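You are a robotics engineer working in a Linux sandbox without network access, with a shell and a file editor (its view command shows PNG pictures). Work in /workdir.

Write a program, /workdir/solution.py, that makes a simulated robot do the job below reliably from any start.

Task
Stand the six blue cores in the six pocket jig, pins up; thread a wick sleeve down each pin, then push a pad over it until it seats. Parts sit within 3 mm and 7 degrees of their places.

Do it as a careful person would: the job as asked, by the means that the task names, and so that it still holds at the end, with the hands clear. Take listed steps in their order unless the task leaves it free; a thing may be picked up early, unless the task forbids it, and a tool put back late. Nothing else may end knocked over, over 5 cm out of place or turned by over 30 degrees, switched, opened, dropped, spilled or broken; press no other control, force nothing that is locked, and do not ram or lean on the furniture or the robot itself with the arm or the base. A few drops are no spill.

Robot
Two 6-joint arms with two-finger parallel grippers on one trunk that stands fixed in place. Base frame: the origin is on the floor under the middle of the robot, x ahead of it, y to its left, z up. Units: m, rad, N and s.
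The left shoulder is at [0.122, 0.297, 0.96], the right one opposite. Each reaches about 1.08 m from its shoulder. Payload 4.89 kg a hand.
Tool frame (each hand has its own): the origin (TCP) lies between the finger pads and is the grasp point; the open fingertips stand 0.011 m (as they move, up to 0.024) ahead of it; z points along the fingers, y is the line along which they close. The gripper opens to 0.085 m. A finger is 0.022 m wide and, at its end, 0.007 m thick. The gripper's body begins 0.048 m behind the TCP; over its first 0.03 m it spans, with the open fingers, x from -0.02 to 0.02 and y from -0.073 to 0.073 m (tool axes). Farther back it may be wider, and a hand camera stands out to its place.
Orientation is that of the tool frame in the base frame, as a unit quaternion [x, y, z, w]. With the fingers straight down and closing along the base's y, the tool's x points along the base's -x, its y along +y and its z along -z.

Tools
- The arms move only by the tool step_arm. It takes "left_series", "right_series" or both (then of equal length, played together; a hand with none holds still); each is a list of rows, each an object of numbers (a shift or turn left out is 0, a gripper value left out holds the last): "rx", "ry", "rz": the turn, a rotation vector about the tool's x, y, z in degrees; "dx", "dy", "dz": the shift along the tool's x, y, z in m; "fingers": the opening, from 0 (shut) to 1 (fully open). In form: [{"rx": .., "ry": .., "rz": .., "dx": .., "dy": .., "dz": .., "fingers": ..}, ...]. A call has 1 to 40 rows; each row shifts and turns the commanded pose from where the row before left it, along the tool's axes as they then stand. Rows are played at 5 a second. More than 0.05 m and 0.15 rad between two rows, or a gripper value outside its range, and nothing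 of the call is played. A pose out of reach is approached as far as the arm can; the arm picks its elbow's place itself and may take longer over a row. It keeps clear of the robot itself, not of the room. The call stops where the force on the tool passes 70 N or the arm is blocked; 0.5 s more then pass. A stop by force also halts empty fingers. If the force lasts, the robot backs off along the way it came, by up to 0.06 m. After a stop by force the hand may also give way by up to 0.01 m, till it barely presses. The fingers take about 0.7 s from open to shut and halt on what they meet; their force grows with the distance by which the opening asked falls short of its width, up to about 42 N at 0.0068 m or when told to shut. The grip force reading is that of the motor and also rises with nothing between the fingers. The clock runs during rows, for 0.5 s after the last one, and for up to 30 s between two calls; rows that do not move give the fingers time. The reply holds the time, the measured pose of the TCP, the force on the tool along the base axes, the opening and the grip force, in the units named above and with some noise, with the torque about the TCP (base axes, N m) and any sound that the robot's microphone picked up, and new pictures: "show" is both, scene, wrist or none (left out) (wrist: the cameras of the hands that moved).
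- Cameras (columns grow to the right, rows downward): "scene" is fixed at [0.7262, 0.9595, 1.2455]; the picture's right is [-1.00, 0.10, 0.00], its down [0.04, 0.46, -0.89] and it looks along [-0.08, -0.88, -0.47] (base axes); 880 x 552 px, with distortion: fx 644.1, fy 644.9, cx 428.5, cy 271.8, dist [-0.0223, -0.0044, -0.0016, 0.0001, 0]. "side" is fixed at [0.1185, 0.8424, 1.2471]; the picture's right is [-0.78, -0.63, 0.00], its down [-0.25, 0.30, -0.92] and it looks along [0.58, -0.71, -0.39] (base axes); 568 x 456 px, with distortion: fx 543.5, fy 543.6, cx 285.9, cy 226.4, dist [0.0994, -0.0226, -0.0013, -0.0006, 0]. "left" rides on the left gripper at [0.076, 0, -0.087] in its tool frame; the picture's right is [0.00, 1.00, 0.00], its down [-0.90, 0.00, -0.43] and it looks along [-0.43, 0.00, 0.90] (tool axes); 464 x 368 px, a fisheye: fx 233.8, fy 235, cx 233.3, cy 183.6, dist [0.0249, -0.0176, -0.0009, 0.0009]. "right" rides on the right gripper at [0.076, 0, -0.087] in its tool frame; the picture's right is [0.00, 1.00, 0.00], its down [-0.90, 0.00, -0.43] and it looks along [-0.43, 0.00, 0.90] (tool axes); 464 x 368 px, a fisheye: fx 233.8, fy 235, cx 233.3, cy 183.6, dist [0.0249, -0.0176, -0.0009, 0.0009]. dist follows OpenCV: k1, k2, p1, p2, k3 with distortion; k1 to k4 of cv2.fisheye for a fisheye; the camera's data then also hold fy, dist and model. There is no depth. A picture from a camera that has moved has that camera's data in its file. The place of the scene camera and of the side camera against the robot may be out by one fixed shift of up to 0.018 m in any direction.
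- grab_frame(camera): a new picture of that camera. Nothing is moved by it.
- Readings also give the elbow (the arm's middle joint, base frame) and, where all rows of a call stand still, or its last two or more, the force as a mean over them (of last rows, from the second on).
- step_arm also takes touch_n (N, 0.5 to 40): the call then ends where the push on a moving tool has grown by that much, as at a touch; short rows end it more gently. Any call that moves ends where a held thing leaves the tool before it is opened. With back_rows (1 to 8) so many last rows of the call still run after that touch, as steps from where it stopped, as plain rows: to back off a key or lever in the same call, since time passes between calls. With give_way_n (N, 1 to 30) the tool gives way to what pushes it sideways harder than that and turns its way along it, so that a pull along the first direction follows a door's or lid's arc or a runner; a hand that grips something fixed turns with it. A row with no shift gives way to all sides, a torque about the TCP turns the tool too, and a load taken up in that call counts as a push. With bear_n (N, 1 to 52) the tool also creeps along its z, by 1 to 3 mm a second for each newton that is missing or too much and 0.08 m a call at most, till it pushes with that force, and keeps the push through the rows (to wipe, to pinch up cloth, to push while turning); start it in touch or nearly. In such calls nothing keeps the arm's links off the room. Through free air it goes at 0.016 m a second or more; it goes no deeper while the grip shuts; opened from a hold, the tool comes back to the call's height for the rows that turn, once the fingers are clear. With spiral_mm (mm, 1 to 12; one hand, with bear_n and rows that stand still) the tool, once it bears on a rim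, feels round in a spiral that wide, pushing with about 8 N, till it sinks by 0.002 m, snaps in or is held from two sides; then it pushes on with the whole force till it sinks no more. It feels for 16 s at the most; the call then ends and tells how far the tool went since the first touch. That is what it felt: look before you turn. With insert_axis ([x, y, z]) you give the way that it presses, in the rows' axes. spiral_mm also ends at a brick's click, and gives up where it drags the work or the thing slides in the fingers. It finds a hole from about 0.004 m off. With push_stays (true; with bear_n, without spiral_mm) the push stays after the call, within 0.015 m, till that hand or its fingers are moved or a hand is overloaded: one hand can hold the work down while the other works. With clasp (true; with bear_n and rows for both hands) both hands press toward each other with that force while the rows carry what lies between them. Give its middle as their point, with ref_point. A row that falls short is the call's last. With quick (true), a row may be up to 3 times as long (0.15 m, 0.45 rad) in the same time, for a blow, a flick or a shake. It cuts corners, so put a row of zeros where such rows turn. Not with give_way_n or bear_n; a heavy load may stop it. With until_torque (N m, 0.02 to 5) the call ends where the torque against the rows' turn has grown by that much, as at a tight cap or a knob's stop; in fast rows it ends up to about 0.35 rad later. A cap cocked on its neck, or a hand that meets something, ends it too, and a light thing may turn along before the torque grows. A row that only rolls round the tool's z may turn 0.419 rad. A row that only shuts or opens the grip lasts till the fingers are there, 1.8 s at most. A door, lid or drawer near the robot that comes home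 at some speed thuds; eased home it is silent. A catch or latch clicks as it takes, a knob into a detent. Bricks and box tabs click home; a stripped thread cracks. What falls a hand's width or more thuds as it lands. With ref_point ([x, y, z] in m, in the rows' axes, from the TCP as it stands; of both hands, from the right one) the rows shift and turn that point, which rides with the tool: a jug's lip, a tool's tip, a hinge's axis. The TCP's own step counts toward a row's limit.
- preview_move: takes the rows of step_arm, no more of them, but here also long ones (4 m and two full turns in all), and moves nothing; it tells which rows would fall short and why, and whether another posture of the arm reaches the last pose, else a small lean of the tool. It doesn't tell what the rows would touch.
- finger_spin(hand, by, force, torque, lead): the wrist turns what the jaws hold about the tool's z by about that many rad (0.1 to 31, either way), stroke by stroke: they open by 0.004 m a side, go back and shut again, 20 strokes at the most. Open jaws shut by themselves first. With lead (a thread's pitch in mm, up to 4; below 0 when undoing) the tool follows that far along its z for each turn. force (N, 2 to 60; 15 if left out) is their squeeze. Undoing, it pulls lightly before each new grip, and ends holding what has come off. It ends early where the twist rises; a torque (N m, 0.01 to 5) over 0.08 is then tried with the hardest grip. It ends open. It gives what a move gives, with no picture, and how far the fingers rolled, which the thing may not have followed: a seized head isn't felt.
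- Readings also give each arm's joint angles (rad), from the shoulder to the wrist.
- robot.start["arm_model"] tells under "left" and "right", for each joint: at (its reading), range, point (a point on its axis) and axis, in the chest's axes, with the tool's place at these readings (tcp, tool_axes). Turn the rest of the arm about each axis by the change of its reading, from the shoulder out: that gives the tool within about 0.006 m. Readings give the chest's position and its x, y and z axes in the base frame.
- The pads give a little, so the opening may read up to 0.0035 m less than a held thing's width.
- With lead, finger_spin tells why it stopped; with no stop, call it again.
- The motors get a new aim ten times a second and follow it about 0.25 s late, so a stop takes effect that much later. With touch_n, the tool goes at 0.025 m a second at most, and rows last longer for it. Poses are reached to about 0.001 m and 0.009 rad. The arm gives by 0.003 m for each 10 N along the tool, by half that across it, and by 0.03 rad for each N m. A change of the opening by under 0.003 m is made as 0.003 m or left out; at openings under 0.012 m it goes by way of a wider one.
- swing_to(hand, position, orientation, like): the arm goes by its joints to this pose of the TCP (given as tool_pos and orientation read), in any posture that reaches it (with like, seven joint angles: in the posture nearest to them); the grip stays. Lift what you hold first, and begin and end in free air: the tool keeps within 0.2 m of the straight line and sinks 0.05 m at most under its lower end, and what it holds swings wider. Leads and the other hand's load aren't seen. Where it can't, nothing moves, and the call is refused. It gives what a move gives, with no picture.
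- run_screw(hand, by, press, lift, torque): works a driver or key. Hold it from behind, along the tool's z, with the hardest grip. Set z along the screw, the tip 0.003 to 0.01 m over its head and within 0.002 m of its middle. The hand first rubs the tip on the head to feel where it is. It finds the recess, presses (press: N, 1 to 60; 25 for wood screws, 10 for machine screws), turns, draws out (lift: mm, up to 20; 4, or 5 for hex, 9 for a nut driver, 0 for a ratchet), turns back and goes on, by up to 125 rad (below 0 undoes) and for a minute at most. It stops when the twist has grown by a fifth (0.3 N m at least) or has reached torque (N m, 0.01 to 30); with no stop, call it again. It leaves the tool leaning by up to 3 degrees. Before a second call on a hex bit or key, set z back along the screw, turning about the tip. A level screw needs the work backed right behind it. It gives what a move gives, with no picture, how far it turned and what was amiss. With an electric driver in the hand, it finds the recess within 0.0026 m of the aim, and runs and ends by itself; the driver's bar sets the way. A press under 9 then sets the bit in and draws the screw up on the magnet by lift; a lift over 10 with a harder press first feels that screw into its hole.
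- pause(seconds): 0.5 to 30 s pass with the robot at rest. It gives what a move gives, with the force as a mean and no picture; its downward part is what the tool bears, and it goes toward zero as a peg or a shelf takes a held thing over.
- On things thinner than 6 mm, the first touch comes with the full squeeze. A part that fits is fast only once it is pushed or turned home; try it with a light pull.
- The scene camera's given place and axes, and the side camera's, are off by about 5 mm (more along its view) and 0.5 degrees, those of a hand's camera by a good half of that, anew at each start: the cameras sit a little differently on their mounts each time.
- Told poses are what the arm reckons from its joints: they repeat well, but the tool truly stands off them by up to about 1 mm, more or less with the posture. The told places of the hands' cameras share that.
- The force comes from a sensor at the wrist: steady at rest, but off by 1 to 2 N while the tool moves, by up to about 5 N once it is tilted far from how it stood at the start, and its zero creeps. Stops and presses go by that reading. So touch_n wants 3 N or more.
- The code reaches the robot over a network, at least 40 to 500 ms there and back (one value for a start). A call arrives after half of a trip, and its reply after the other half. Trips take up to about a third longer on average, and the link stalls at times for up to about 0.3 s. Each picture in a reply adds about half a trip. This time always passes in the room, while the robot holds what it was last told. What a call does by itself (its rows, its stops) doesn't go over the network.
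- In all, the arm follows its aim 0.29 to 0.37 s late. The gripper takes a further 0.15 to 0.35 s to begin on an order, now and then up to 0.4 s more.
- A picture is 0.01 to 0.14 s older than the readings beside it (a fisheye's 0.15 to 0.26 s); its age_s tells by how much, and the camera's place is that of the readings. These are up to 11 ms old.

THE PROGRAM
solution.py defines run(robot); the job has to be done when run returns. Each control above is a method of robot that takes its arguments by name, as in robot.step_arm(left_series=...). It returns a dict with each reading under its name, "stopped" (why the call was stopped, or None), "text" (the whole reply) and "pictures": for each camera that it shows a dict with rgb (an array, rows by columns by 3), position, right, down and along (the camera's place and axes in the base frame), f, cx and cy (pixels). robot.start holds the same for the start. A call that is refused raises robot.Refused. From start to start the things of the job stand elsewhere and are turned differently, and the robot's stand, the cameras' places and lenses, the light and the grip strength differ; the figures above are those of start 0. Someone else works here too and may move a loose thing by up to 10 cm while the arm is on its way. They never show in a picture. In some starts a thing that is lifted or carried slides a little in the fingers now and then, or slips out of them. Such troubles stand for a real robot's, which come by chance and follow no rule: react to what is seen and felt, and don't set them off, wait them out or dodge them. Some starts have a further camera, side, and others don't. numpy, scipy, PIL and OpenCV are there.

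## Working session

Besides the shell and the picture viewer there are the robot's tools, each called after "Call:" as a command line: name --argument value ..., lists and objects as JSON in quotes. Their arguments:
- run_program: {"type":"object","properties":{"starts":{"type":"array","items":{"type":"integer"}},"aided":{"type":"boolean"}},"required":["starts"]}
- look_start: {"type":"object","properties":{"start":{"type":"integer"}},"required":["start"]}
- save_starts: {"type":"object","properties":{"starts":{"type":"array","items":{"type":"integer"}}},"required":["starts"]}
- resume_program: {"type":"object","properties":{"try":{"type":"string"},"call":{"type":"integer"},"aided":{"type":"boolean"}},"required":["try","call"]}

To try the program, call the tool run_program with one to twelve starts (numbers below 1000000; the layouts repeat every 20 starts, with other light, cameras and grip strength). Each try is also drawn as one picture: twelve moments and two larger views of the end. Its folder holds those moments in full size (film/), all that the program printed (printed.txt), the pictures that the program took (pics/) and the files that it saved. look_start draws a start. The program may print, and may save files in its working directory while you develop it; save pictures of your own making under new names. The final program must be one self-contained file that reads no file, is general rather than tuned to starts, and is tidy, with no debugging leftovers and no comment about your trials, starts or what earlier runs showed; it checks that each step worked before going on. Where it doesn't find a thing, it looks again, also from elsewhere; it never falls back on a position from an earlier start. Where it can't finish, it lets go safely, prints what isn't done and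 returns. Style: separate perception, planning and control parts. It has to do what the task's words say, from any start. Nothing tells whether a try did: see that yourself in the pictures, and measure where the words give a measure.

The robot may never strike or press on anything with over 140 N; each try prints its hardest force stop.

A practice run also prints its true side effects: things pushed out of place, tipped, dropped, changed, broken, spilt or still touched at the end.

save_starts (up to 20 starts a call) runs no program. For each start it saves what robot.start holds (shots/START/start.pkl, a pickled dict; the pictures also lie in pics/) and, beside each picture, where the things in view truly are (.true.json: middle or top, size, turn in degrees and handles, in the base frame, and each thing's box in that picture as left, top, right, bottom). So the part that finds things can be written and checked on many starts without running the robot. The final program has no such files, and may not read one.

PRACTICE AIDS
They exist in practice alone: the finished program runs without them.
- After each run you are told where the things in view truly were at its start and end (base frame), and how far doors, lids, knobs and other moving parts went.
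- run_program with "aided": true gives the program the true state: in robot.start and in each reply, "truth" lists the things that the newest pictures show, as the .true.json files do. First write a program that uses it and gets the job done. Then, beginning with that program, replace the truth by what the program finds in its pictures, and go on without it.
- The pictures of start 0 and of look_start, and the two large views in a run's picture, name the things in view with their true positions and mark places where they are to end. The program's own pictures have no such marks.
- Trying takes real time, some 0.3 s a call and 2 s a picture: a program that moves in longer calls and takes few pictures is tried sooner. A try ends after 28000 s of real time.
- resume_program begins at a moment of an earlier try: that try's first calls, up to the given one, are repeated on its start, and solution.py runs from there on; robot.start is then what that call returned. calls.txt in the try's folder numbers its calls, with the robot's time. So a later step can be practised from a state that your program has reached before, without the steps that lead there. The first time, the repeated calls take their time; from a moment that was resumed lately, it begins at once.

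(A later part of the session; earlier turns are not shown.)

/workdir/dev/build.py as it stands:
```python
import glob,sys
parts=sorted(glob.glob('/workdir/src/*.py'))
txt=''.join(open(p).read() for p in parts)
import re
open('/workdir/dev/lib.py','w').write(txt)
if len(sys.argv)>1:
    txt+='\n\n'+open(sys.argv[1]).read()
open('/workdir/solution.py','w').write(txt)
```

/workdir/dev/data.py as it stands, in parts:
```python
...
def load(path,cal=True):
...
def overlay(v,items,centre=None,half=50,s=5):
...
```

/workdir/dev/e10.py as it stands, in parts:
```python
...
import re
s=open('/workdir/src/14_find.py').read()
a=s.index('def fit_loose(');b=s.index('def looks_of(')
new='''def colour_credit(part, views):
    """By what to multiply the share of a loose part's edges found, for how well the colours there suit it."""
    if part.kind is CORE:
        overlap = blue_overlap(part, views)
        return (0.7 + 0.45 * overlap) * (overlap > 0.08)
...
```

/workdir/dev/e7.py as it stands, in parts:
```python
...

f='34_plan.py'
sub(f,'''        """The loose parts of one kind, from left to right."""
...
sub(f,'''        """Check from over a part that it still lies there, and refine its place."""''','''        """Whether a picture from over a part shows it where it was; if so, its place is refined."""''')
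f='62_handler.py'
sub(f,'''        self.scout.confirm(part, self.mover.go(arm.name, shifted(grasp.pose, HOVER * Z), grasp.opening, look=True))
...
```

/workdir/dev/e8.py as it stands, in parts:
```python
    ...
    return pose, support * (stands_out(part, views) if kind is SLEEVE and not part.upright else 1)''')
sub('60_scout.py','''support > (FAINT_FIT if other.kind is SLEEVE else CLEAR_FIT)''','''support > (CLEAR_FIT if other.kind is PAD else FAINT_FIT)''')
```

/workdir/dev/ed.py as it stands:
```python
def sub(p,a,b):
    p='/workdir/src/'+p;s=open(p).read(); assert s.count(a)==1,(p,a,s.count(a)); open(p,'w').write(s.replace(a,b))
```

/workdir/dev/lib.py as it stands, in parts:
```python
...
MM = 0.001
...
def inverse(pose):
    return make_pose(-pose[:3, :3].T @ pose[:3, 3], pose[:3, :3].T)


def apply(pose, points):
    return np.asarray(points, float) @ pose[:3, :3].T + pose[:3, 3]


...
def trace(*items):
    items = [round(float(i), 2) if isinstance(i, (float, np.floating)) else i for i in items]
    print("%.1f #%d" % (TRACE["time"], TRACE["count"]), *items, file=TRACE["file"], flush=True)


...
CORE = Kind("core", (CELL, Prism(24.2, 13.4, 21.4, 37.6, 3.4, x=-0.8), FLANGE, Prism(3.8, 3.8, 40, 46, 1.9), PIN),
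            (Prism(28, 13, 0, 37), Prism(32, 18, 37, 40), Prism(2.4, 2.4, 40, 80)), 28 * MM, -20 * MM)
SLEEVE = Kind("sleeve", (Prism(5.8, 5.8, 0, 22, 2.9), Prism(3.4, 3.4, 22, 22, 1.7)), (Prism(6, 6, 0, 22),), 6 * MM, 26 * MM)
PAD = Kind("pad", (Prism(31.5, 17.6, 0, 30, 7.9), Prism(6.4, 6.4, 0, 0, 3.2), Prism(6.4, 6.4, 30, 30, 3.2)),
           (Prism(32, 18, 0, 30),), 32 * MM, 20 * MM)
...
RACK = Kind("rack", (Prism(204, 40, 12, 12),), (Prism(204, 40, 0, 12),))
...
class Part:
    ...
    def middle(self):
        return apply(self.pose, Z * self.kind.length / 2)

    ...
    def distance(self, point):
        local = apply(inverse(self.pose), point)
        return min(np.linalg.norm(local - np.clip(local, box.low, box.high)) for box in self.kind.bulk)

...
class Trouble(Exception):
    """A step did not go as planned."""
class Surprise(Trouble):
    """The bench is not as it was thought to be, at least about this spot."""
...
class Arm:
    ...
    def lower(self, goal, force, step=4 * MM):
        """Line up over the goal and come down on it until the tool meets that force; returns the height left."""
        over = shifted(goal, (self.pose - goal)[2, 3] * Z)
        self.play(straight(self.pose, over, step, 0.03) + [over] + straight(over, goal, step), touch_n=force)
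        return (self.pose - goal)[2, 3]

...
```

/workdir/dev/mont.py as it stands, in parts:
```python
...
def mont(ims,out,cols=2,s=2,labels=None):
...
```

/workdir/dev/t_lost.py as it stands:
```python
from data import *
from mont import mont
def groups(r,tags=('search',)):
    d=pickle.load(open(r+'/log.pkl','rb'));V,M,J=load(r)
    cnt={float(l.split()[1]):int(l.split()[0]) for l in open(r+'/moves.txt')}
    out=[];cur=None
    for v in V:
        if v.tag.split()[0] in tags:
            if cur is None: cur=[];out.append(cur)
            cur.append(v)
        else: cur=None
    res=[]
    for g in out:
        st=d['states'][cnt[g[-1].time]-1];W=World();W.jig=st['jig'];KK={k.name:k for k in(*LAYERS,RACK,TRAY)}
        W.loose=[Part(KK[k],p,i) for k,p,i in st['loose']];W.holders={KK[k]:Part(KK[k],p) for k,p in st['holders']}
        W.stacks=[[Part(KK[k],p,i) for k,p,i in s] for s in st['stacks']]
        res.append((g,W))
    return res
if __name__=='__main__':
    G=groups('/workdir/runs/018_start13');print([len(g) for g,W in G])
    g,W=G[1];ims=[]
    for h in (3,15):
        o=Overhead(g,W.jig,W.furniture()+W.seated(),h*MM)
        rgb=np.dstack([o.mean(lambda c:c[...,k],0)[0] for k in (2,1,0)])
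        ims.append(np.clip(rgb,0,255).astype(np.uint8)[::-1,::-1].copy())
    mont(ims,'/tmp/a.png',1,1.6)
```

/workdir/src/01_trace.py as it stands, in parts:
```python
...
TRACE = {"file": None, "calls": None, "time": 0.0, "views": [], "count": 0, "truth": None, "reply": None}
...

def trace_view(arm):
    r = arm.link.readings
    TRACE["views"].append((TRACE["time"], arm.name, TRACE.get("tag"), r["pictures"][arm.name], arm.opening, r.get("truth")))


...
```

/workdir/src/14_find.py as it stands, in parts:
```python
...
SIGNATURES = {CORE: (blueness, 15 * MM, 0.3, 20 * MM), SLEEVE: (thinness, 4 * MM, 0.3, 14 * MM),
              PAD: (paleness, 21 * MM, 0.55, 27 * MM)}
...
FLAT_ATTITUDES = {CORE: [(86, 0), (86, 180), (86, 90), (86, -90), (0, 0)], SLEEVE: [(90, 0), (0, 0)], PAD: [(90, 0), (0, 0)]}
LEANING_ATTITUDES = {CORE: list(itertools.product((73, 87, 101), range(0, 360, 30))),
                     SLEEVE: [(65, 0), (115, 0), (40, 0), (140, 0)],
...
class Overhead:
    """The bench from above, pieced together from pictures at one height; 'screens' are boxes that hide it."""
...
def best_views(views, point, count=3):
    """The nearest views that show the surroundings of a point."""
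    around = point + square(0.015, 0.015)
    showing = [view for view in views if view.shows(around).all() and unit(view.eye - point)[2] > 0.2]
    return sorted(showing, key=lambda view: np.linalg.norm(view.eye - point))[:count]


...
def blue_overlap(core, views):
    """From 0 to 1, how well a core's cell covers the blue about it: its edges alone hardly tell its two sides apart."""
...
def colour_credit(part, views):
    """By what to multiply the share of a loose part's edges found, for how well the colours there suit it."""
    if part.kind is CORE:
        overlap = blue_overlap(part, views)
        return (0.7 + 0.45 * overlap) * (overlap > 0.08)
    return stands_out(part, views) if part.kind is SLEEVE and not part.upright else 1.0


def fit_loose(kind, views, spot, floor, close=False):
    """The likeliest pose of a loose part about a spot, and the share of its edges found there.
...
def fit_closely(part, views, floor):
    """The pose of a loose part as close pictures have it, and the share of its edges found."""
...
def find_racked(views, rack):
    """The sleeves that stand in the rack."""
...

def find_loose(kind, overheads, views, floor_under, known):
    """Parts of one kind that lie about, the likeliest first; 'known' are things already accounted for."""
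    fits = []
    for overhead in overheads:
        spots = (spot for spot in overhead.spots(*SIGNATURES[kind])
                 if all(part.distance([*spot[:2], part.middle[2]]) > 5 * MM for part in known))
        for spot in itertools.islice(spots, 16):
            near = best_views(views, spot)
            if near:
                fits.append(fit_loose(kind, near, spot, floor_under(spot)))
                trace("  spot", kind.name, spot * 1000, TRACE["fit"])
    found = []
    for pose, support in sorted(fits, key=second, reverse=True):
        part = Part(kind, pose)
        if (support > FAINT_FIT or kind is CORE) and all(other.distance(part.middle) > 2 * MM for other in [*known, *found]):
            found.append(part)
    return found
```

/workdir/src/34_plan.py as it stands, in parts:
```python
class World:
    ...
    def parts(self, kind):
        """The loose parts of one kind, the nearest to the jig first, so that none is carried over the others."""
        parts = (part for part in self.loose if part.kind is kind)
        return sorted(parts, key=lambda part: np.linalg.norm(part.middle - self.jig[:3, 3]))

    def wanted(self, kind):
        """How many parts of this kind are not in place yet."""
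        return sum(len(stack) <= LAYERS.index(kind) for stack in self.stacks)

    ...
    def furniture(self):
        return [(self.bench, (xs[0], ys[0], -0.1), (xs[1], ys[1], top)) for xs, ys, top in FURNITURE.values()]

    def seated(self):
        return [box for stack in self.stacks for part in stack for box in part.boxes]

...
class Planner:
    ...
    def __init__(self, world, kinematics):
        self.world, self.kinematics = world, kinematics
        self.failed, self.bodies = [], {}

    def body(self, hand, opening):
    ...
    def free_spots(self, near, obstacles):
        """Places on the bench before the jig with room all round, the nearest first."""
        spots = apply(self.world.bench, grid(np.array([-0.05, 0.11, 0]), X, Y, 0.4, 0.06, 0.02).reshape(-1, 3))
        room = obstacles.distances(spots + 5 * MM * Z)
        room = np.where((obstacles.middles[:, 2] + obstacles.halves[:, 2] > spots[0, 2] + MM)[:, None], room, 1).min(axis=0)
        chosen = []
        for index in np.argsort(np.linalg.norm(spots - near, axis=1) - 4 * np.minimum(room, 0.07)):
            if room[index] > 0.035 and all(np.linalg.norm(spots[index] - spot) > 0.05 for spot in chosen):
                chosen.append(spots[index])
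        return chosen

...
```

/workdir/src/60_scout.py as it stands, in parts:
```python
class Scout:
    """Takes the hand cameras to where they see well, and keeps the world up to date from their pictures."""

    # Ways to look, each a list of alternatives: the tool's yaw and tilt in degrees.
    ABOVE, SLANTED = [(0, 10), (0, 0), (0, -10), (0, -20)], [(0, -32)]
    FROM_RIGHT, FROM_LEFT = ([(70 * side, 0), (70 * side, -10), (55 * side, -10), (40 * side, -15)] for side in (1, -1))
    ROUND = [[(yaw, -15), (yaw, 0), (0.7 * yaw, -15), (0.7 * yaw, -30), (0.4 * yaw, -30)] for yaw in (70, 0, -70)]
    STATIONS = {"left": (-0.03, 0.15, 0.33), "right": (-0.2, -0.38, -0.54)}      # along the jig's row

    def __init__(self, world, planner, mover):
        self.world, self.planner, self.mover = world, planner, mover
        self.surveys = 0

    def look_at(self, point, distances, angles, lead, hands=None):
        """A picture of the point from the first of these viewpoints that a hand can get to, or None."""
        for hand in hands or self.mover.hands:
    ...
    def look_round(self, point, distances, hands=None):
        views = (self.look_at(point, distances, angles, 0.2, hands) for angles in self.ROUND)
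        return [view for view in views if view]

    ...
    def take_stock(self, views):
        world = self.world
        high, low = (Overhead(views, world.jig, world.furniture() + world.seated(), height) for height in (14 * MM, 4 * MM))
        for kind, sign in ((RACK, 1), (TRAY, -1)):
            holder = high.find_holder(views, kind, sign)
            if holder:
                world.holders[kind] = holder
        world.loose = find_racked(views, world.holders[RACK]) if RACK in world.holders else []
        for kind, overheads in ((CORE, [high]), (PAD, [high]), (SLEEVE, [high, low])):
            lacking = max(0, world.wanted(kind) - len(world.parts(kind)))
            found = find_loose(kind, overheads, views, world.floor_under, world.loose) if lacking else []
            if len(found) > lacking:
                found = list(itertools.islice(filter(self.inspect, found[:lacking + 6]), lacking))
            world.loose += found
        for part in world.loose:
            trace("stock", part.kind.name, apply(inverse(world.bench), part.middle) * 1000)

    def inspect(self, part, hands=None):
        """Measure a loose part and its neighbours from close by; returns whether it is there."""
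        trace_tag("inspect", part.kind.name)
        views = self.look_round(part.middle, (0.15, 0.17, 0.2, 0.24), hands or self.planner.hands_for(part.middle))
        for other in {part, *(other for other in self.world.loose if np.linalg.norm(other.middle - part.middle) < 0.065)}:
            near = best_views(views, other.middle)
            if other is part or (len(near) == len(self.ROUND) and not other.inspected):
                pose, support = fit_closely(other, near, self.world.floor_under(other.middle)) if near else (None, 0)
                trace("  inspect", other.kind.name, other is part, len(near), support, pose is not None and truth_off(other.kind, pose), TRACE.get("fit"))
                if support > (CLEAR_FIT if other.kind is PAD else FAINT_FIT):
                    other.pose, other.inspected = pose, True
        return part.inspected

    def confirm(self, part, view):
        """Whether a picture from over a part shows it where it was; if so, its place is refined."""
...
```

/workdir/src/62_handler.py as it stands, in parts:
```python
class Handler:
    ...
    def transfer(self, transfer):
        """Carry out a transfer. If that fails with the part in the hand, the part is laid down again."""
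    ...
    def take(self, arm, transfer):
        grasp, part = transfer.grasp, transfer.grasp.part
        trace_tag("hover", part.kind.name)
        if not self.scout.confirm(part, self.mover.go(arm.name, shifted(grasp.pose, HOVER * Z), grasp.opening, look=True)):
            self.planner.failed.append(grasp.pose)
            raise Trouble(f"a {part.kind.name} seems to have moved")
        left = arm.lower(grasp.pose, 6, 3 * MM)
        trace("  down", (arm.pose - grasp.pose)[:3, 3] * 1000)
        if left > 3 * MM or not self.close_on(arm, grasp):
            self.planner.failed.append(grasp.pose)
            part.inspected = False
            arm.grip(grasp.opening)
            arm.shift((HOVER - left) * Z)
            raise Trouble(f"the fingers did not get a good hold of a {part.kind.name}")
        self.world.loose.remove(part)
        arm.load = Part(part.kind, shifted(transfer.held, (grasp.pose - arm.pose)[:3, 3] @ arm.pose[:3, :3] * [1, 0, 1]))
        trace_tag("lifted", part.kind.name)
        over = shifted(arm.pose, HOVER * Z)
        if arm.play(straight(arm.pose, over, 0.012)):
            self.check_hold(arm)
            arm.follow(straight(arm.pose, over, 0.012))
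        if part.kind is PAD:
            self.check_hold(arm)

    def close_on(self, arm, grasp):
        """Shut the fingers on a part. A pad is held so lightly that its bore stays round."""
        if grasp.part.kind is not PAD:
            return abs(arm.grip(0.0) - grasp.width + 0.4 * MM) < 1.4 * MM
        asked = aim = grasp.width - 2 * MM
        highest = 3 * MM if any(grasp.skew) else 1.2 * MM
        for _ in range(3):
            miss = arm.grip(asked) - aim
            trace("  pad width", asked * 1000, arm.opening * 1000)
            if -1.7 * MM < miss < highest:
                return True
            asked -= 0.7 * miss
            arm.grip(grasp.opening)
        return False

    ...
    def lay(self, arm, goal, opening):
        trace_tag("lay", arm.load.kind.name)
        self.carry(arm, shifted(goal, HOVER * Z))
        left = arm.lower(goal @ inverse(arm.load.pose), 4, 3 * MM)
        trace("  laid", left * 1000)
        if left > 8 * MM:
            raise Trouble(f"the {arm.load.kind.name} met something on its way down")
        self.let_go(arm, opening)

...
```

```bash
cd /workdir/dev; cat > e11.py <<'EOF'
from ed import sub
sub('14_find.py','''        overlap = blue_overlap(part, views)
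        return (0.7 + 0.45 * overlap) * (overlap > 0.08)
''','''        return 0.85 + 0.25 * blue_overlap(part, views)
''')
sub('14_find.py','''CORE: list(itertools.product((73, 87, 101), range(0, 360, 30))),''','''CORE: [*itertools.product((73, 87, 101), range(0, 360, 30)),
                            *itertools.product((28, 43, 58, 116), range(0, 360, 90))],''')
sub('14_find.py','''def find_loose(kind, overheads, views, floor_under, known):
    """Parts of one kind that lie about, the likeliest first; 'known' are things already accounted for."""
    fits = []
    for overhead in overheads:
        spots = (spot for spot in overhead.spots(*SIGNATURES[kind])
                 if all(part.distance([*spot[:2], part.middle[2]]) > 5 * MM for part in known))
        for spot in itertools.islice(spots, 16):
''','''def find_loose(kind, sources, views, floor_under, known):
    """Parts of one kind at the spots that the sources name, the likeliest first; 'known' things are left out."""
    fits = []
    for source in sources:
        spots = (spot for spot in source if all(part.distance([*spot[:2], part.middle[2]]) > 5 * MM for part in known))
        for spot in itertools.islice(spots, 20):
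''')
sub('60_scout.py','''        world.loose = find_racked(views, world.holders[RACK]) if RACK in world.holders else []
        for kind, overheads in ((CORE, [high]), (PAD, [high]), (SLEEVE, [high, low])):
            lacking = max(0, world.wanted(kind) - len(world.parts(kind)))
            found = find_loose(kind, overheads, views, world.floor_under, world.loose) if lacking else []
''','''        former, world.loose = world.loose, find_racked(views, world.holders[RACK]) if RACK in world.holders else []
        for kind, overheads in ((CORE, [high]), (PAD, [high]), (SLEEVE, [high, low])):
            lacking = max(0, world.wanted(kind) - len(world.parts(kind)))
            sources = [overhead.spots(*SIGNATURES[kind]) for overhead in overheads]
            if kind is not CORE:
                sources.append(part.middle for part in former if part.kind is kind)
            found = find_loose(kind, sources, views, world.floor_under, world.loose) if lacking else []
''')
sub('60_scout.py','''    ROUND = [[(yaw, -15), (yaw, 0), (0.7 * yaw, -15), (0.7 * yaw, -30), (0.4 * yaw, -30)] for yaw in (70, 0, -70)]
''','''    ROUNDS = [[[(yaw, -15), (yaw, 0), (0.7 * yaw, -15), (0.7 * yaw, -30), (0.4 * yaw, -30)] for yaw in yaws]
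              for yaws in ((70, 0, -70), (95, 25, -45), (45, -25, -95))]
''')
sub('60_scout.py','''        self.surveys = 0
''','''        self.surveys = self.misses = 0
''')
sub('60_scout.py','''        views = (self.look_at(point, distances, angles, 0.2, hands) for angles in self.ROUND)
''','''        """Pictures of a point from three sides, and from others after a miss."""
        views = (self.look_at(point, distances, angles, 0.2, hands) for angles in self.ROUNDS[self.misses % 3])
''')
sub('60_scout.py','''len(near) == len(self.ROUND) and''','''len(near) == 3 and''')
sub('60_scout.py','''                    other.pose, other.inspected = pose, True
        return part.inspected
''','''                    other.pose, other.inspected = pose, True
        self.misses = 0 if part.inspected else self.misses + 1
        return part.inspected
''')
sub('62_handler.py','''            raise Trouble(f"the {arm.load.kind.name} met something on its way down")
''','''            self.planner.blocked.append(Part(arm.load.kind, goal).middle)
            raise Surprise(f"the {arm.load.kind.name} met something on its way down", self.planner.blocked[-1])
''')
sub('34_plan.py','''        self.failed, self.bodies = [], {}
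''','''        self.failed, self.blocked, self.bodies = [], [], {}
''')
sub('34_plan.py','''all(np.linalg.norm(spots[index] - spot) > 0.05 for spot in chosen)''','''all(np.linalg.norm(spots[index] - spot) > 0.05 for spot in chosen + self.blocked)''')
EOF
python3 e11.py; python3 build.py exp_job.py; cat > t_a.py <<'EOF'
from t_lost import *
import time
r='/workdir/runs/020_start119'
G=groups(r)
for k in(1,2,3,4):
    g,W=G[k]
    o=Overhead(g,W.jig,W.furniture()+W.seated(),14*MM)
    print(k,'pads',[(s[:2]*1000).round() for s in o.spots(*SIGNATURES[PAD])])
    print(k,'cores',[(s[:2]*1000).round() for s in o.spots(*SIGNATURES[CORE])])
V,M,J=load(r);pt=np.array([0.637,0.195,0.797]);ims=[]
for k,t in((3,850.4),(4,943.8),(5,1012.7)):
    g,W=G[k];o=Overhead(g,W.jig,W.furniture()+W.seated(),14*MM)
    spot=list(o.spots(*SIGNATURES[CORE]))[0]
    P0,s0=fit_loose(CORE,best_views(g,spot),spot,0.76)
    I=[v for v in V if v.tag=='inspect core' and v.time<=t+0.1][-3:]
    t0=time.time();P,s=fit_closely(Part(CORE,P0),I,0.7605);print(s0,s,(Part(CORE,P).middle-pt)*1000,np.degrees(np.arccos(P[2,2])),time.time()-t0)
    ims+=[overlay(v,[(CORE.looks,P)],pt,70,3) for v in I]
mont(ims[:6],'/tmp/a.png',3,1)
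EOF
cd ..; python3 dev/t_a.py
```

```text
1 pads [array([ 634., -281.]), array([620., -76.]), array([ 689., -233.]), array([ 724., -145.]), array([ 760., -335.]), array([629., 189.])]
1 cores [array([675., 293.]), array([675., 347.]), array([825., 415.]), array([673., 400.]), array([826., 355.]), array([828., 301.])]
2 pads [array([ 633., -280.]), array([619., -75.]), array([ 700., -148.]), array([ 689., -233.]), array([ 760., -334.]), array([627., 189.])]
2 cores [array([681., 232.])]
3 pads [array([619., -76.]), array([ 689., -233.]), array([ 762., -335.]), array([ 700., -149.]), array([ 633., -280.]), array([626., 186.])]
3 cores [array([654., 205.])]
4 pads [array([ 634., -280.]), array([620., -75.]), array([ 689., -233.]), array([ 760., -335.]), array([ 700., -149.]), array([626., 188.])]
4 cores [array([654., 205.])]
0.16712089605619976 0.3569156215059219 [0.64 0.75 0.81] 29.76079255251643 21.74497127532959
0.16419791264601696 0.35106942381063394 [0.69 0.45 1.51] 29.768109855546943 21.968966007232666
0.14879651241974282 0.35623334481455465 [0.62 0.8  1.26] 30.058036407147068 22.874038696289062
```

View /tmp/a.png

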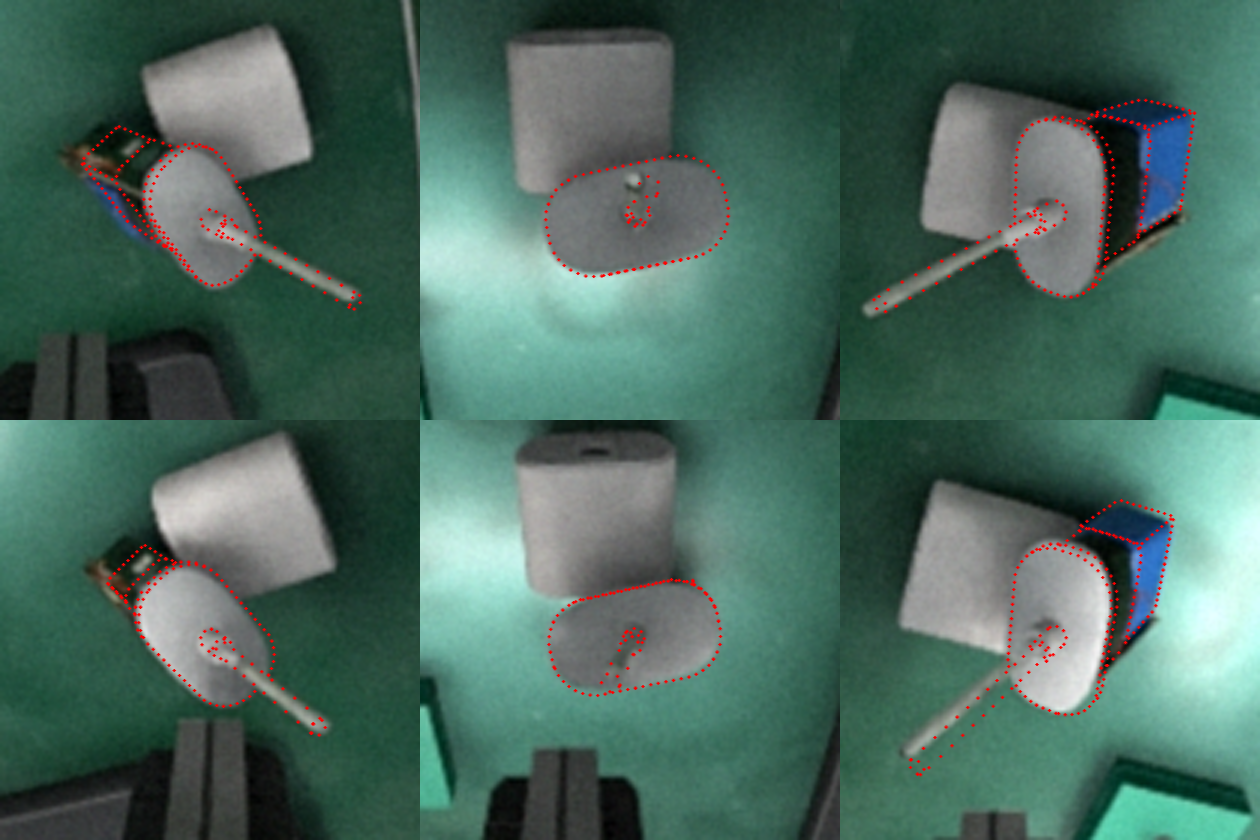

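```bash
cd /workdir; n=$(grep -n "did not go" runs/020_start115/trace.txt | cut -d: -f1); sed -n "$((n-28)),$((n+12))p" runs/020_start115/trace.txt | cut -c1-200; echo; grep -c "insert" runs/020_*/trace.txt; grep -h "insert" runs/020_*/trace.txt | awk '{gsub(/[\[\]]/," "); if ($6>3) print}' | cut -c1-120 | head -30
```

```text
158.1 #35   down [-0.3  -0.51 -0.36]
167.7 #38   held [ 0.45  0.43 -0.05  0.  ] [-0.17 -0.04  0.08] 27.5 T:[-0.5 -0.1 -0.4] yaw 91/90 tilt 0/0
167.7 #38   jig 0.61 [ 0.35 -0.33 -0.18]
171.0 #39   insert [-0.1  -0.19  3.58] [-2.9, 1.6, 6.8] 27.5
177.5 #42   seated core 1 0.52 [ 0.11 -0.62  0.53] T:[-0.2  0.4 -1.1] yaw 90/89 tilt 0/0
177.5 #42 transfer core left 2 [278.    32.03  13.08] tool z [ 0.66  0.01 -0.75] x [0.75 0.01 0.66] 28.0 38.0 [0. 0. 0.]
184.8 #43   confirm 0.67 [ 1.24 -0.2  -0.07] T:[-1.2  0.1 -0.6] yaw -89/-89 tilt 86/86
189.2 #44   down [ 0.17 -0.07 -0.59]
199.8 #47   held [0.48 0.47 1.36 0.  ] [ 0.56 -0.    0.4 ] 27.5 T:[ 5.7  0.2 -2.1] yaw 90/90 tilt 5/0
199.8 #47   jig 0.58 [ 0.53 -0.13 -0.11]
202.8 #48   insert [-0.18 -0.09  7.6 ] [-1.1, 0.3, -0.1] 27.5
206.2 #49   held [0.46 0.46 0.36 0.  ] [ 0.06 -0.01  0.09] 27.5 T:[ 5.8 -0.2 -1.5] yaw 90/90 tilt 5/0
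206.2 #49   jig 0.58 [ 0.42 -0.47 -0.23]
209.2 #50   insert [-1.24  0.25  6.78] [-2.8, -0.1, 0.7] 27.5
211.9 #51   held [0.46 0.46 0.25 0.  ] [-0.    0.07  0.02] 27.5 T:[ 6.  -0.2 -2.1] yaw 90/90 tilt 5/0
211.9 #51   jig 0.59 [ 0.53 -0.22 -0.3 ]
215.2 #52   insert [-0.84  0.73  5.18] [-3.3, -0.3, -0.9] 27.5
217.8 #53   held [ 0.47  0.47 -0.02  0.  ] [-0.02 -0.05 -0.01] 27.5 T:[ 6.1  0.1 -1.5] yaw 90/90 tilt 7/0
217.8 #53   jig 0.58 [ 0.29 -0.2  -0.09]
221.0 #54   insert [0.16 0.24 8.53] [-1.2, 0.8, 1.8] 27.5
223.7 #55   held [0.45 0.46 0.04 0.  ] [-0.03  0.03  0.02] 27.5 T:[ 6.4  0.6 -1.8] yaw 90/90 tilt 6/0
223.7 #55   jig 0.58 [ 0.54 -0.27 -0.13]
226.7 #56   insert [0.25 0.65 8.03] [-1.3, 0.4, 1.7] 27.5
229.5 #57   held [0.43 0.43 0.15 0.  ] [-0.   -0.09  0.07] 27.5 T:[ 6.1 -0.6 -2.3] yaw 91/91 tilt 5/0
229.5 #57   jig 0.58 [ 0.33 -0.23 -0.06]
232.5 #58   insert [ 0.11 -0.37  8.06] [-1.4, 0.5, 1.9] 27.5
240.3 #59   held [0.66 0.66 0.84 0.  ] [0.23 0.19 0.32] 27.5 T:[ 0.7 -0.5 -5.4] yaw -89/-89 tilt 90/86
244.8 #60   laid 4.02
248.1 #62 SETBACK a core did not go into pocket 3
261.4 #65   inspect core True 3 0.56 T:[ 0.  -0.5 -0.6] yaw -89/-89 tilt 86/86 [0.56 0.56 0.59 0.31]
261.4 #65 transfer core left 2 [278.43  30.99  13.08] tool z [ 0.59  0.01 -0.81] x [0.81 0.01 0.59] 28.0 38.0 [0. 0. 0.]
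272.4 #66   confirm 0.68 [ 0.84 -0.12 -0.09] T:[-0.8 -0.5 -0.5] yaw -89/-89 tilt 86/86
276.8 #67   down [-0.6  -0.23  0.39]
287.6 #70   held [ 0.43  0.44 -1.48  0.  ] [-0.62  0.01 -0.6 ] 27.5 T:[ 0.1 -0.1 -0.7] yaw 90/90 tilt 0/0
287.6 #70   jig 0.58 [ 0.51 -0.33 -0.28]
290.9 #71   insert [-0.08  0.42  0.18] [-0.9, 0.6, 0.2] 27.5
296.3 #74   seated core 2 0.56 [ 0.1  -0.31  0.68] T:[-0.1  0.1 -1.2] yaw 90/89 tilt 0/0
308.0 #77   inspect core True 3 0.55 T:[-0.2  0.2 -0.6] yaw 98/97 tilt 86/86 [ 0.55  0.56  1.25 -0.12]
308.0 #77 transfer core left 3 [266.01 125.79  13.08] tool z [-0.65 -0.08 -0.75] x [-0.75 -0.1   0.66] 28.0 38.0 [0. 0. 0.]
315.9 #78   confirm 0.67 [-0.12  0.69 -0.  ] T:[-0.1 -0.4 -0.6] yaw 98/97 tilt 86/86
320.3 #79   down [-0.46 -0.08 -0.66]

runs/020_start101/trace.txt:19
runs/020_start104/trace.txt:18
runs/020_start107/trace.txt:19
runs/020_start108/trace.txt:19
runs/020_start110/trace.txt:24
runs/020_start112/trace.txt:21
runs/020_start113/trace.txt:19
runs/020_start115/trace.txt:27
runs/020_start116/trace.txt:23
runs/020_start117/trace.txt:20
runs/020_start118/trace.txt:19
runs/020_start119/trace.txt:18
295.4 #72   insert  -0.79  0.15  3.75   -1.5, 0.8, 0.2  27.6
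339.2 #84   insert  -0.38 -0.37  3.57   -2.1, 2.0, 6.5  27.6
762.3 #200   insert   0.97  0.32 30.54   0.6, 0.0, 0.9  5.6
274.9 #64   insert  -0.28  0.63  4.07   -2.9, 0.6, 6.2  27.7
326.2 #76   insert  0.14 0.23 3.44   -3.0, 0.4, 5.1  27.7
373.1 #88   insert  0.21 0.18 3.2    -1.4, 0.6, 5.1  27.7
224.7 #54   insert   0.28 -0.71  3.13   -4.1, -1.7, 4.8  27.6
297.8 #75   insert  -0.49  0.21  3.25   -3.6, 0.3, 4.0  27.6
586.2 #147   insert   0.14 -0.19 31.19   -0.1, 0.3, 1.5  5.6
156.7 #42   insert  0.33 0.41 3.29   -1.8, 0.4, 3.8  27.6
226.7 #63   insert  0.25 0.2  3.25   -1.7, 1.1, 4.7  27.6
607.6 #186   insert   0.13  0.38 31.2    0.2, 0.1, 1.8  5.6
241.6 #67   insert   0.04 -0.66  3.6    -3.6, 3.3, 5.2  27.6
281.1 #79   insert   0.23 -0.89  3.24   -1.6, 0.8, 3.3  27.6
325.0 #91   insert  0.34 0.09 3.48   -3.1, 2.5, 5.2  27.6
403.3 #115   insert  0.6  0.24 3.23   -0.9, 2.1, 4.4  27.9
462.7 #136   insert   0.09 -1.27 31.56   -0.1, -0.6, 1.2  5.6
467.8 #138   insert   0.92 -0.1  31.45   -0.1, 0.0, 1.1  5.6
579.3 #169   insert  -0.06 -0.13 31.54   -1.1, -0.2, 3.9  5.2
584.3 #171   insert  -0.4  -0.19 31.3    -1.1, -0.1, 4.3  5.2
589.4 #173   insert   0.63  0.19 31.29   -0.6, -0.4, 3.7  5.2
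594.4 #175   insert   0.55  0.04 31.39   -0.8, -0.2, 3.6  5.2
261.1 #69   insert   0.25 -0.41  4.81   -2.3, -0.9, -0.7  27.6
266.8 #71   insert  -0.24  0.35  4.34   -2.6, -0.1, -0.4  27.6
308.1 #84   insert  0.34 0.04 3.47   -1.4, 2.3, 2.6  27.6
390.7 #108   insert   0.05 -0.01  3.47   -2.0, 2.8, 3.5  27.6
512.2 #150   insert   0.78 -0.2  31.9    0.5, 0.5, 0.9  5.7
171.0 #39   insert  -0.1  -0.19  3.58   -2.9, 1.6, 6.8  27.5
202.8 #48   insert  -0.18 -0.09  7.6    -1.1, 0.3, -0.1  27.5
209.2 #50   insert  -1.24  0.25  6.78   -2.8, -0.1, 0.7  27.5
```

```bash
cd /workdir; cat > dev/stat_slip.py <<'EOF'
import glob,re,sys
for r in sorted(sum((glob.glob('/workdir/runs/%s_*'%n) for n in sys.argv[1:]),[])):
    try: L=open(r+'/trace.txt').read().split('\n')
    except: continue
    last=None;down=None;nheld=0
    for i,l in enumerate(L):
        if ' transfer ' in l: last=l;nheld=0
        if '  down ' in l: down=float(l.split()[0])
        if '  held ' in l: nheld+=1
        if 'SETBACK' in l and ('slipped' in l or 'missing' in l):
            kind=last.split()[3];p=re.search(r'\[([^\]]*)\]',last).group(1).split()
            nxt=next((m for m in L[i:] if 'stock '+kind in m),None)
            j=i
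            while j<len(L) and 'stock' not in L[j]: j+=1
            st=[]
            while j<len(L) and 'stock' in L[j]:
                if 'stock '+kind in L[j]: st.append([round(float(x)) for x in re.search(r'\[([^\]]*)\]',L[j]).group(1).split()])
                j+=1
            prev=[]
            for m in L[:i]:
                if 'stock '+kind in m: prev.append([float(x) for x in re.search(r'\[([^\]]*)\]',m).group(1).split()])
            new=[s for s in st if all(abs(s[0]-q[0])+abs(s[1]-q[1])>8 for q in prev)]
            print(r[14:],l.split()[0],kind,last.split()[5],'dt %.0f'%(float(l.split()[0])-down),'held',nheld,'from',[round(float(x)) for x in p[:2]],'new',new,'missing'*('missing' in l))
EOF
python3 dev/stat_slip.py 014 015 016 017 018 020
```

```text
017_start1 1167.4 pad None dt 16 held 2 from [-450, 90] new [[-452, 89, 9]] 
017_start1 1298.3 pad None dt 27 held 3 from [-451, 90] new [] 
017_start1 1414.3 pad None dt 17 held 2 from [-450, 90] new [] 
017_start1 1495.2 pad None dt 15 held 2 from [-456, 93] new [] 
017_start22 105.1 pad None dt 7 held 1 from [12, -124] new [] 
017_start22 830.5 pad 2 dt 33 held 2 from [128, 117] new [[126, 108, 10], [-30, 168, 9]] missing
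017_start22 1118.7 pad None dt 15 held 2 from [-288, 169] new [[-281, 168, 9]] 
017_start22 1374.8 pad None dt 11 held 2 from [-290, 169] new [] 
017_start4 887.2 pad None dt 16 held 2 from [-295, 183] new [] 
017_start4 973.5 pad None dt 17 held 2 from [-298, 184] new [] 
017_start4 1057.8 pad None dt 17 held 2 from [-294, 180] new [[-289, 171, 9]] 
017_start4 1463.2 pad None dt 6 held 1 from [-289, 169] new [] 
017_start4 1540.4 pad None dt 15 held 2 from [-289, 168] new [[-283, 164, 9]] 
017_start4 1703.8 pad None dt 15 held 2 from [-290, 168] new [] 
017_start6 1118.5 pad None dt 15 held 2 from [-170, 124] new [[-471, 60, 9], [-175, 129, 9]] 
017_start6 1226.0 pad None dt 15 held 2 from [-175, 129] new [] 
017_start6 1373.8 pad None dt 15 held 2 from [-170, 130] new [[-165, 127, 10]] 
017_start6 1522.4 pad None dt 16 held 2 from [-169, 130] new [] 
017_start6 1670.2 pad None dt 17 held 2 from [-170, 130] new [] 
017_start6 2025.7 pad None dt 16 held 2 from [-370, 52] new [[-371, 52, 9]] 
017_start6 2123.7 pad None dt 17 held 2 from [-371, 52] new [] 
017_start6 2262.1 pad None dt 27 held 3 from [-369, 50] new [] 
017_start6 2359.9 pad None dt 18 held 2 from [-371, 50] new [] 
017_start6 2459.0 pad None dt 18 held 2 from [-369, 49] new [] 
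017_start6 2543.6 pad None dt 17 held 2 from [-369, 50] new [] 
017_start6 2629.3 pad None dt 16 held 2 from [-370, 50] new [] 
018_start0 1020.0 pad None dt 5 held 1 from [-356, 39] new [[-359, 33, 9]] 
018_start13 457.3 sleeve 5 dt 4 held 0 from [32, 81] new [] 
018_start13 1793.2 pad 0 dt 32 held 2 from [31, -87] new [[3, -79, 9]] missing
018_start13 2045.9 pad 2 dt 35 held 2 from [-225, 89] new [] missing
018_start25 610.7 sleeve 2 dt 3 held 0 from [-104, 130] new [] 
020_start101 115.5 pad None dt 14 held 2 from [-194, -18] new [[-200, -15, 9]] 
020_start110 498.7 sleeve 3 dt 4 held 0 from [-51, 115] new [[-53, 106, 15]] 
020_start113 103.0 pad None dt 9 held 1 from [-177, 19] new [] 
020_start116 996.8 pad 1 dt 6 held 1 from [-296, 178] new [] 
020_start119 108.8 pad None dt 6 held 1 from [45, -103] new [[-340, 159, 9], [-135, 172, 9]] 
020_start119 192.1 pad None dt 14 held 2 from [46, -104] new [[130, 162, 9]] 
020_start119 798.6 core None dt 10 held 1 from [167, 136] new [[117, 133, 16]] 
020_start119 1327.0 sleeve 2 dt 4 held 0 from [71, 92] new [[78, 100, 15]] 
020_start119 1398.1 sleeve 2 dt 3 held 0 from [78, 100] new [] 
```

```bash
cd /workdir; for s in 101 113 119; do echo == $s; n=$(grep -n "slipped" runs/020_start$s/trace.txt | head -1 | cut -d: -f1); sed -n "$((n-8)),$((n))p" runs/020_start$s/trace.txt | cut -c1-170; c=$(sed -n "${n}p" runs/020_start$s/trace.txt | awk '{print substr($2,2)}'); awk -v c=$c '$1>=c-6 && $1<=c' runs/020_start$s/moves.txt | cut -c1-230; done
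```

```text
== 101
87.4 #20   inspect pad True 3 0.71 T:[-0.2 -0.2  0.4] yaw 33/32 tilt 90/90 [0.71 0.72 1.09 1.41]
87.4 #20 transfer pad right None [-193.62  -17.54    8.73] tool z [ 0.39 -0.63 -0.67] x [ 0.36 -0.57  0.74] 32.0 42.0 [0. 0. 0.]
97.3 #21   confirm 0.66 [-1.02 -0.36 -0.03] T:[0.7 0.1 0.4] yaw 33/33 tilt 90/90
101.6 #22   down [-0.38  0.17  0.05]
103.0 #23   pad width 30.0 30.0
105.7 #25   held [ 0.44  0.46  0.64 14.  ] [0.06 0.18 0.15] 30.4 T:[ 0.1  0.6 -0.5] yaw 33/33 tilt 88/90
113.7 #26   held [ 0.05  0.22 11.07 -7.  ] [-0.02  0.02 11.07] 29.6 T:[102.9 -14.  -31.7] yaw 16/-90 tilt 90/90
115.5 #27   squeeze 25.6 0.1
115.5 #27 SETBACK a pad has slipped out of the right hand
21 97.3 right 32 [42.0] {'show': 'wrist'} [ 802.1 -125.1  824.4] [-0.5, -1.9, 0.6] 0.042 0.0  []
22 101.6 right 16 [] {'touch_n': 6} [ 800.3 -125.2  785.2] [-0.8, -1.8, 0.4] 0.042 0.0  []
23 103.0 right 1 [30.0] {} [ 800.3 -125.3  785.4] [-0.4, -1.4, 0.2] 0.03 0.7  []
24 104.7 right 4 [] {} [ 800.3 -125.4  825.3] [-0.1, -1.0, 0.4] 0.03 1.7  []
25 105.7 right 1 [] {'show': 'wrist'} [ 800.3 -125.4  825.3] [-0.2, -0.9, 0.3] 0.0304 1.0  []
26 113.7 right 32 [] {'show': 'wrist'} [ 629.9 -130.1  825.1] [-1.0, -0.5, 1.8] 0.0296 0.1  []
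27 115.5 right 1 [26.0] {} [ 630.  -130.1  825.1] [-0.9, -0.5, 1.5] 0.0256 0.1  []
== 113
61.0 #17 stock pad [-178.8    18.34    8.73]
83.0 #20   inspect pad True 3 0.48 T:[-74.4  21.2   0.1] yaw 40/91 tilt 90/90 [0.48 0.49 6.74 0.63]
83.0 #20 transfer pad right None [-177.39   19.48    8.73] tool z [ 0.   -0.34 -0.94] x [ 0.01 -0.94  0.34] 30.0 40.0 [0. 0. 0.]
90.4 #21   confirm 0.66 [-0.16  0.54  0.12] T:[-74.2  20.6  -0. ] yaw 40/91 tilt 90/90
94.4 #22   down [ 0.31  0.17 -0.17]
98.0 #24   pad width 28.0 29.1
101.3 #26   held [  0.1    0.32  13.63 -14.  ] [ 0.    0.07 13.63] 28.5 T:[-74.7  25.1 -27.4] yaw 40/91 tilt 90/90
103.0 #27   squeeze 25.2 0.1
103.0 #27 SETBACK a pad has slipped out of the right hand
21 90.4 right 23 [40.0] {'show': 'wrist'} [ 819.8 -112.3  827.6] [0.3, 0.7, -1.0] 0.0399 0.0  []
22 94.4 right 16 [] {'touch_n': 6} [ 820.5 -111.7  787.2] [-0.4, 0.6, -0.6] 0.0399 0.1  []
23 96.2 right 1 [28.0] {} [ 820.5 -111.5  787.5] [-0.3, 0.5, -0.6] 0.03 0.6 stopped in row 1 (right hand): the held thing left the tool; the comma []
24 98.0 right 1 [28.0] {} [ 820.4 -111.3  787.1] [-0.2, 0.4, -0.6] 0.0291 0.6  []
25 100.3 right 4 [] {} [ 820.3 -111.1  827.3] [-0.4, 0.3, -1.3] 0.0285 0.1  []
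26 101.3 right 1 [] {'show': 'wrist'} [ 820.4 -111.1  827.3] [-0.1, 0.3, -1.3] 0.0285 0.0  []
27 103.0 right 1 [26.0] {} [ 820.4 -111.1  827.4] [-0.1, 0.4, -1.5] 0.0252 0.1  []
== 119
60.9 #17 stock pad [  46.2  -102.17    8.73]
89.7 #21   inspect pad True 3 0.49 T:[-0.9  0.1 -0.2] yaw -86/94 tilt 90/90 [0.49 0.5  1.6  1.5 ]
89.7 #21 transfer pad left None [  45.35 -103.11    8.73] tool z [ 0. -0. -1.] x [ 0.06 -1.    0.  ] 30.0 40.0 [0. 0. 0.]
98.3 #22   confirm 0.71 [-0.26  1.56  0.85] T:[-0.7 -1.5 -1.1] yaw -86/94 tilt 90/90
102.4 #23   down [ 0.32 -0.83 -0.87]
103.9 #24   pad width 28.0 28.3
107.2 #26   held [ 0.07  0.16 13.5  -7.  ] [ 0.01 -0.11 13.5 ] 28.3 T:[ -1.2  -1.5 -27.9] yaw -86/94 tilt 90/90
108.8 #27   squeeze 25.2 0.0
108.8 #27 SETBACK a pad has slipped out of the left hand
21 89.7 left 12 [] {'show': 'wrist'} [899.1  83.7 836.5] [-0.1, 0.2, -0.7] 0.0852 0.0  []
22 98.3 left 24 [40.0] {'show': 'wrist'} [893.  106.4 825.1] [0.6, -0.3, -0.1] 0.0403 0.1  []
23 102.4 left 16 [] {'touch_n': 6} [893.  106.7 785.2] [-0.2, 0.2, 0.0] 0.0403 0.1  []
24 103.9 left 1 [28.0] {} [893.  106.7 785.2] [-0.1, 0.4, 0.0] 0.0283 3.5  []
25 106.3 left 4 [] {} [893.  107.1 825.8] [-0.4, 0.4, -0.2] 0.0283 0.2 stopped in row 4 (left hand): the held thing left the tool; the comman []
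26 107.2 left 1 [] {'show': 'wrist'} [893.1 106.9 825.5] [-0.1, 0.8, -0.6] 0.0283 0.0  []
27 108.8 left 1 [26.0] {} [893.1 106.9 825.5] [-0.2, 0.9, -0.4] 0.0252 0.0  []
```

```bash
cd /workdir/dev; cat > e12.py <<'EOF'
from ed import sub
sub('62_handler.py','''not self.close_on(arm, grasp):''','''not self.close_on(arm, grasp, 3.5 * MM if transfer.pocket is None else 2 * MM):''')
sub('62_handler.py','''    def close_on(self, arm, grasp):
        """Shut the fingers on a part. A pad is held so lightly that its bore stays round."""''','''    def close_on(self, arm, grasp, squeeze):
        """Shut the fingers on a part. A pad is squeezed by no more than that, so that its bore stays round."""''')
sub('62_handler.py','''grasp.width - 2 * MM''','''grasp.width - squeeze''')
sub('60_scout.py','''        for part in world.loose:
            trace("stock", part.kind.name, apply(inverse(world.bench), part.middle) * 1000)
''','''        trace_stock(world)
''')
s=open('/workdir/src/01_trace.py').read()
s=s.replace('''def trace_view(arm):''','''def trace_stock(world):
    for part in world.loose:
        trace("stock", part.kind.name, apply(inverse(world.bench), part.middle) * 1000)


def trace_view(arm):''')
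open('/workdir/src/01_trace.py','w').write(s)
EOF
python3 e12.py; python3 build.py exp_job.py; cat > final.py <<'EOF'
import glob,re,sys,ast
parts=[p for p in sorted(glob.glob('/workdir/src/*.py')) if '01_trace' not in p]
chunks=[]
for p in parts:
    lines=[l for l in open(p).read().split('\n') if not re.match(r'\s*(trace(_\w+)?\(|TRACE\[)',l)]
    chunks.append('\n'.join(lines).strip('\n'))
txt='\n\n\n'.join(chunks)+'\n'
txt=re.sub(r'\n{4,}','\n\n\n',txt)
assert 'trace' not in txt.lower(),[l for l in txt.split('\n') if 'trace' in l.lower()]
tree=ast.parse(txt)
for f in ast.walk(tree):
    if isinstance(f,ast.FunctionDef):
        st={n.id for n in ast.walk(f) if isinstance(n,ast.Name) and isinstance(n.ctx,ast.Store)}|{a.arg for a in f.args.args}
        ld={n.id for n in ast.walk(f) if isinstance(n,ast.Name) and isinstance(n.ctx,ast.Load)}
        un=st-ld-{'_','self'}
        if un: print('unused in',f.name,un)
words=re.findall(r'\w+',txt)
from collections import Counter
C=Counter(words)
names={n.name for n in ast.walk(tree) if isinstance(n,(ast.FunctionDef,ast.ClassDef))}|{n.id for s in ast.walk(tree) if isinstance(s,(ast.Module,ast.ClassDef)) for a in s.body if isinstance(a,ast.Assign) for n in ast.walk(a) if isinstance(n,ast.Name) and isinstance(n.ctx,ast.Store)}
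print('defined once only:',[n for n in names if C[n]==1])
print('lines',txt.count('\n'),'long',[(i+1,len(l)) for i,l in enumerate(txt.split('\n')) if len(l)>120].__len__(),max(map(len,txt.split('\n'))))
open(sys.argv[1] if len(sys.argv)>1 else '/tmp/final.py','w').write(txt)
EOF
python3 final.py; mkdir -p ../old/src_022; cp ../src/*.py ../old/src_022/
```

```text
unused in pocket_shift {'support'}
defined once only: ['heading', 'peak', 'on_plane']
lines 2068 long 23 129
```

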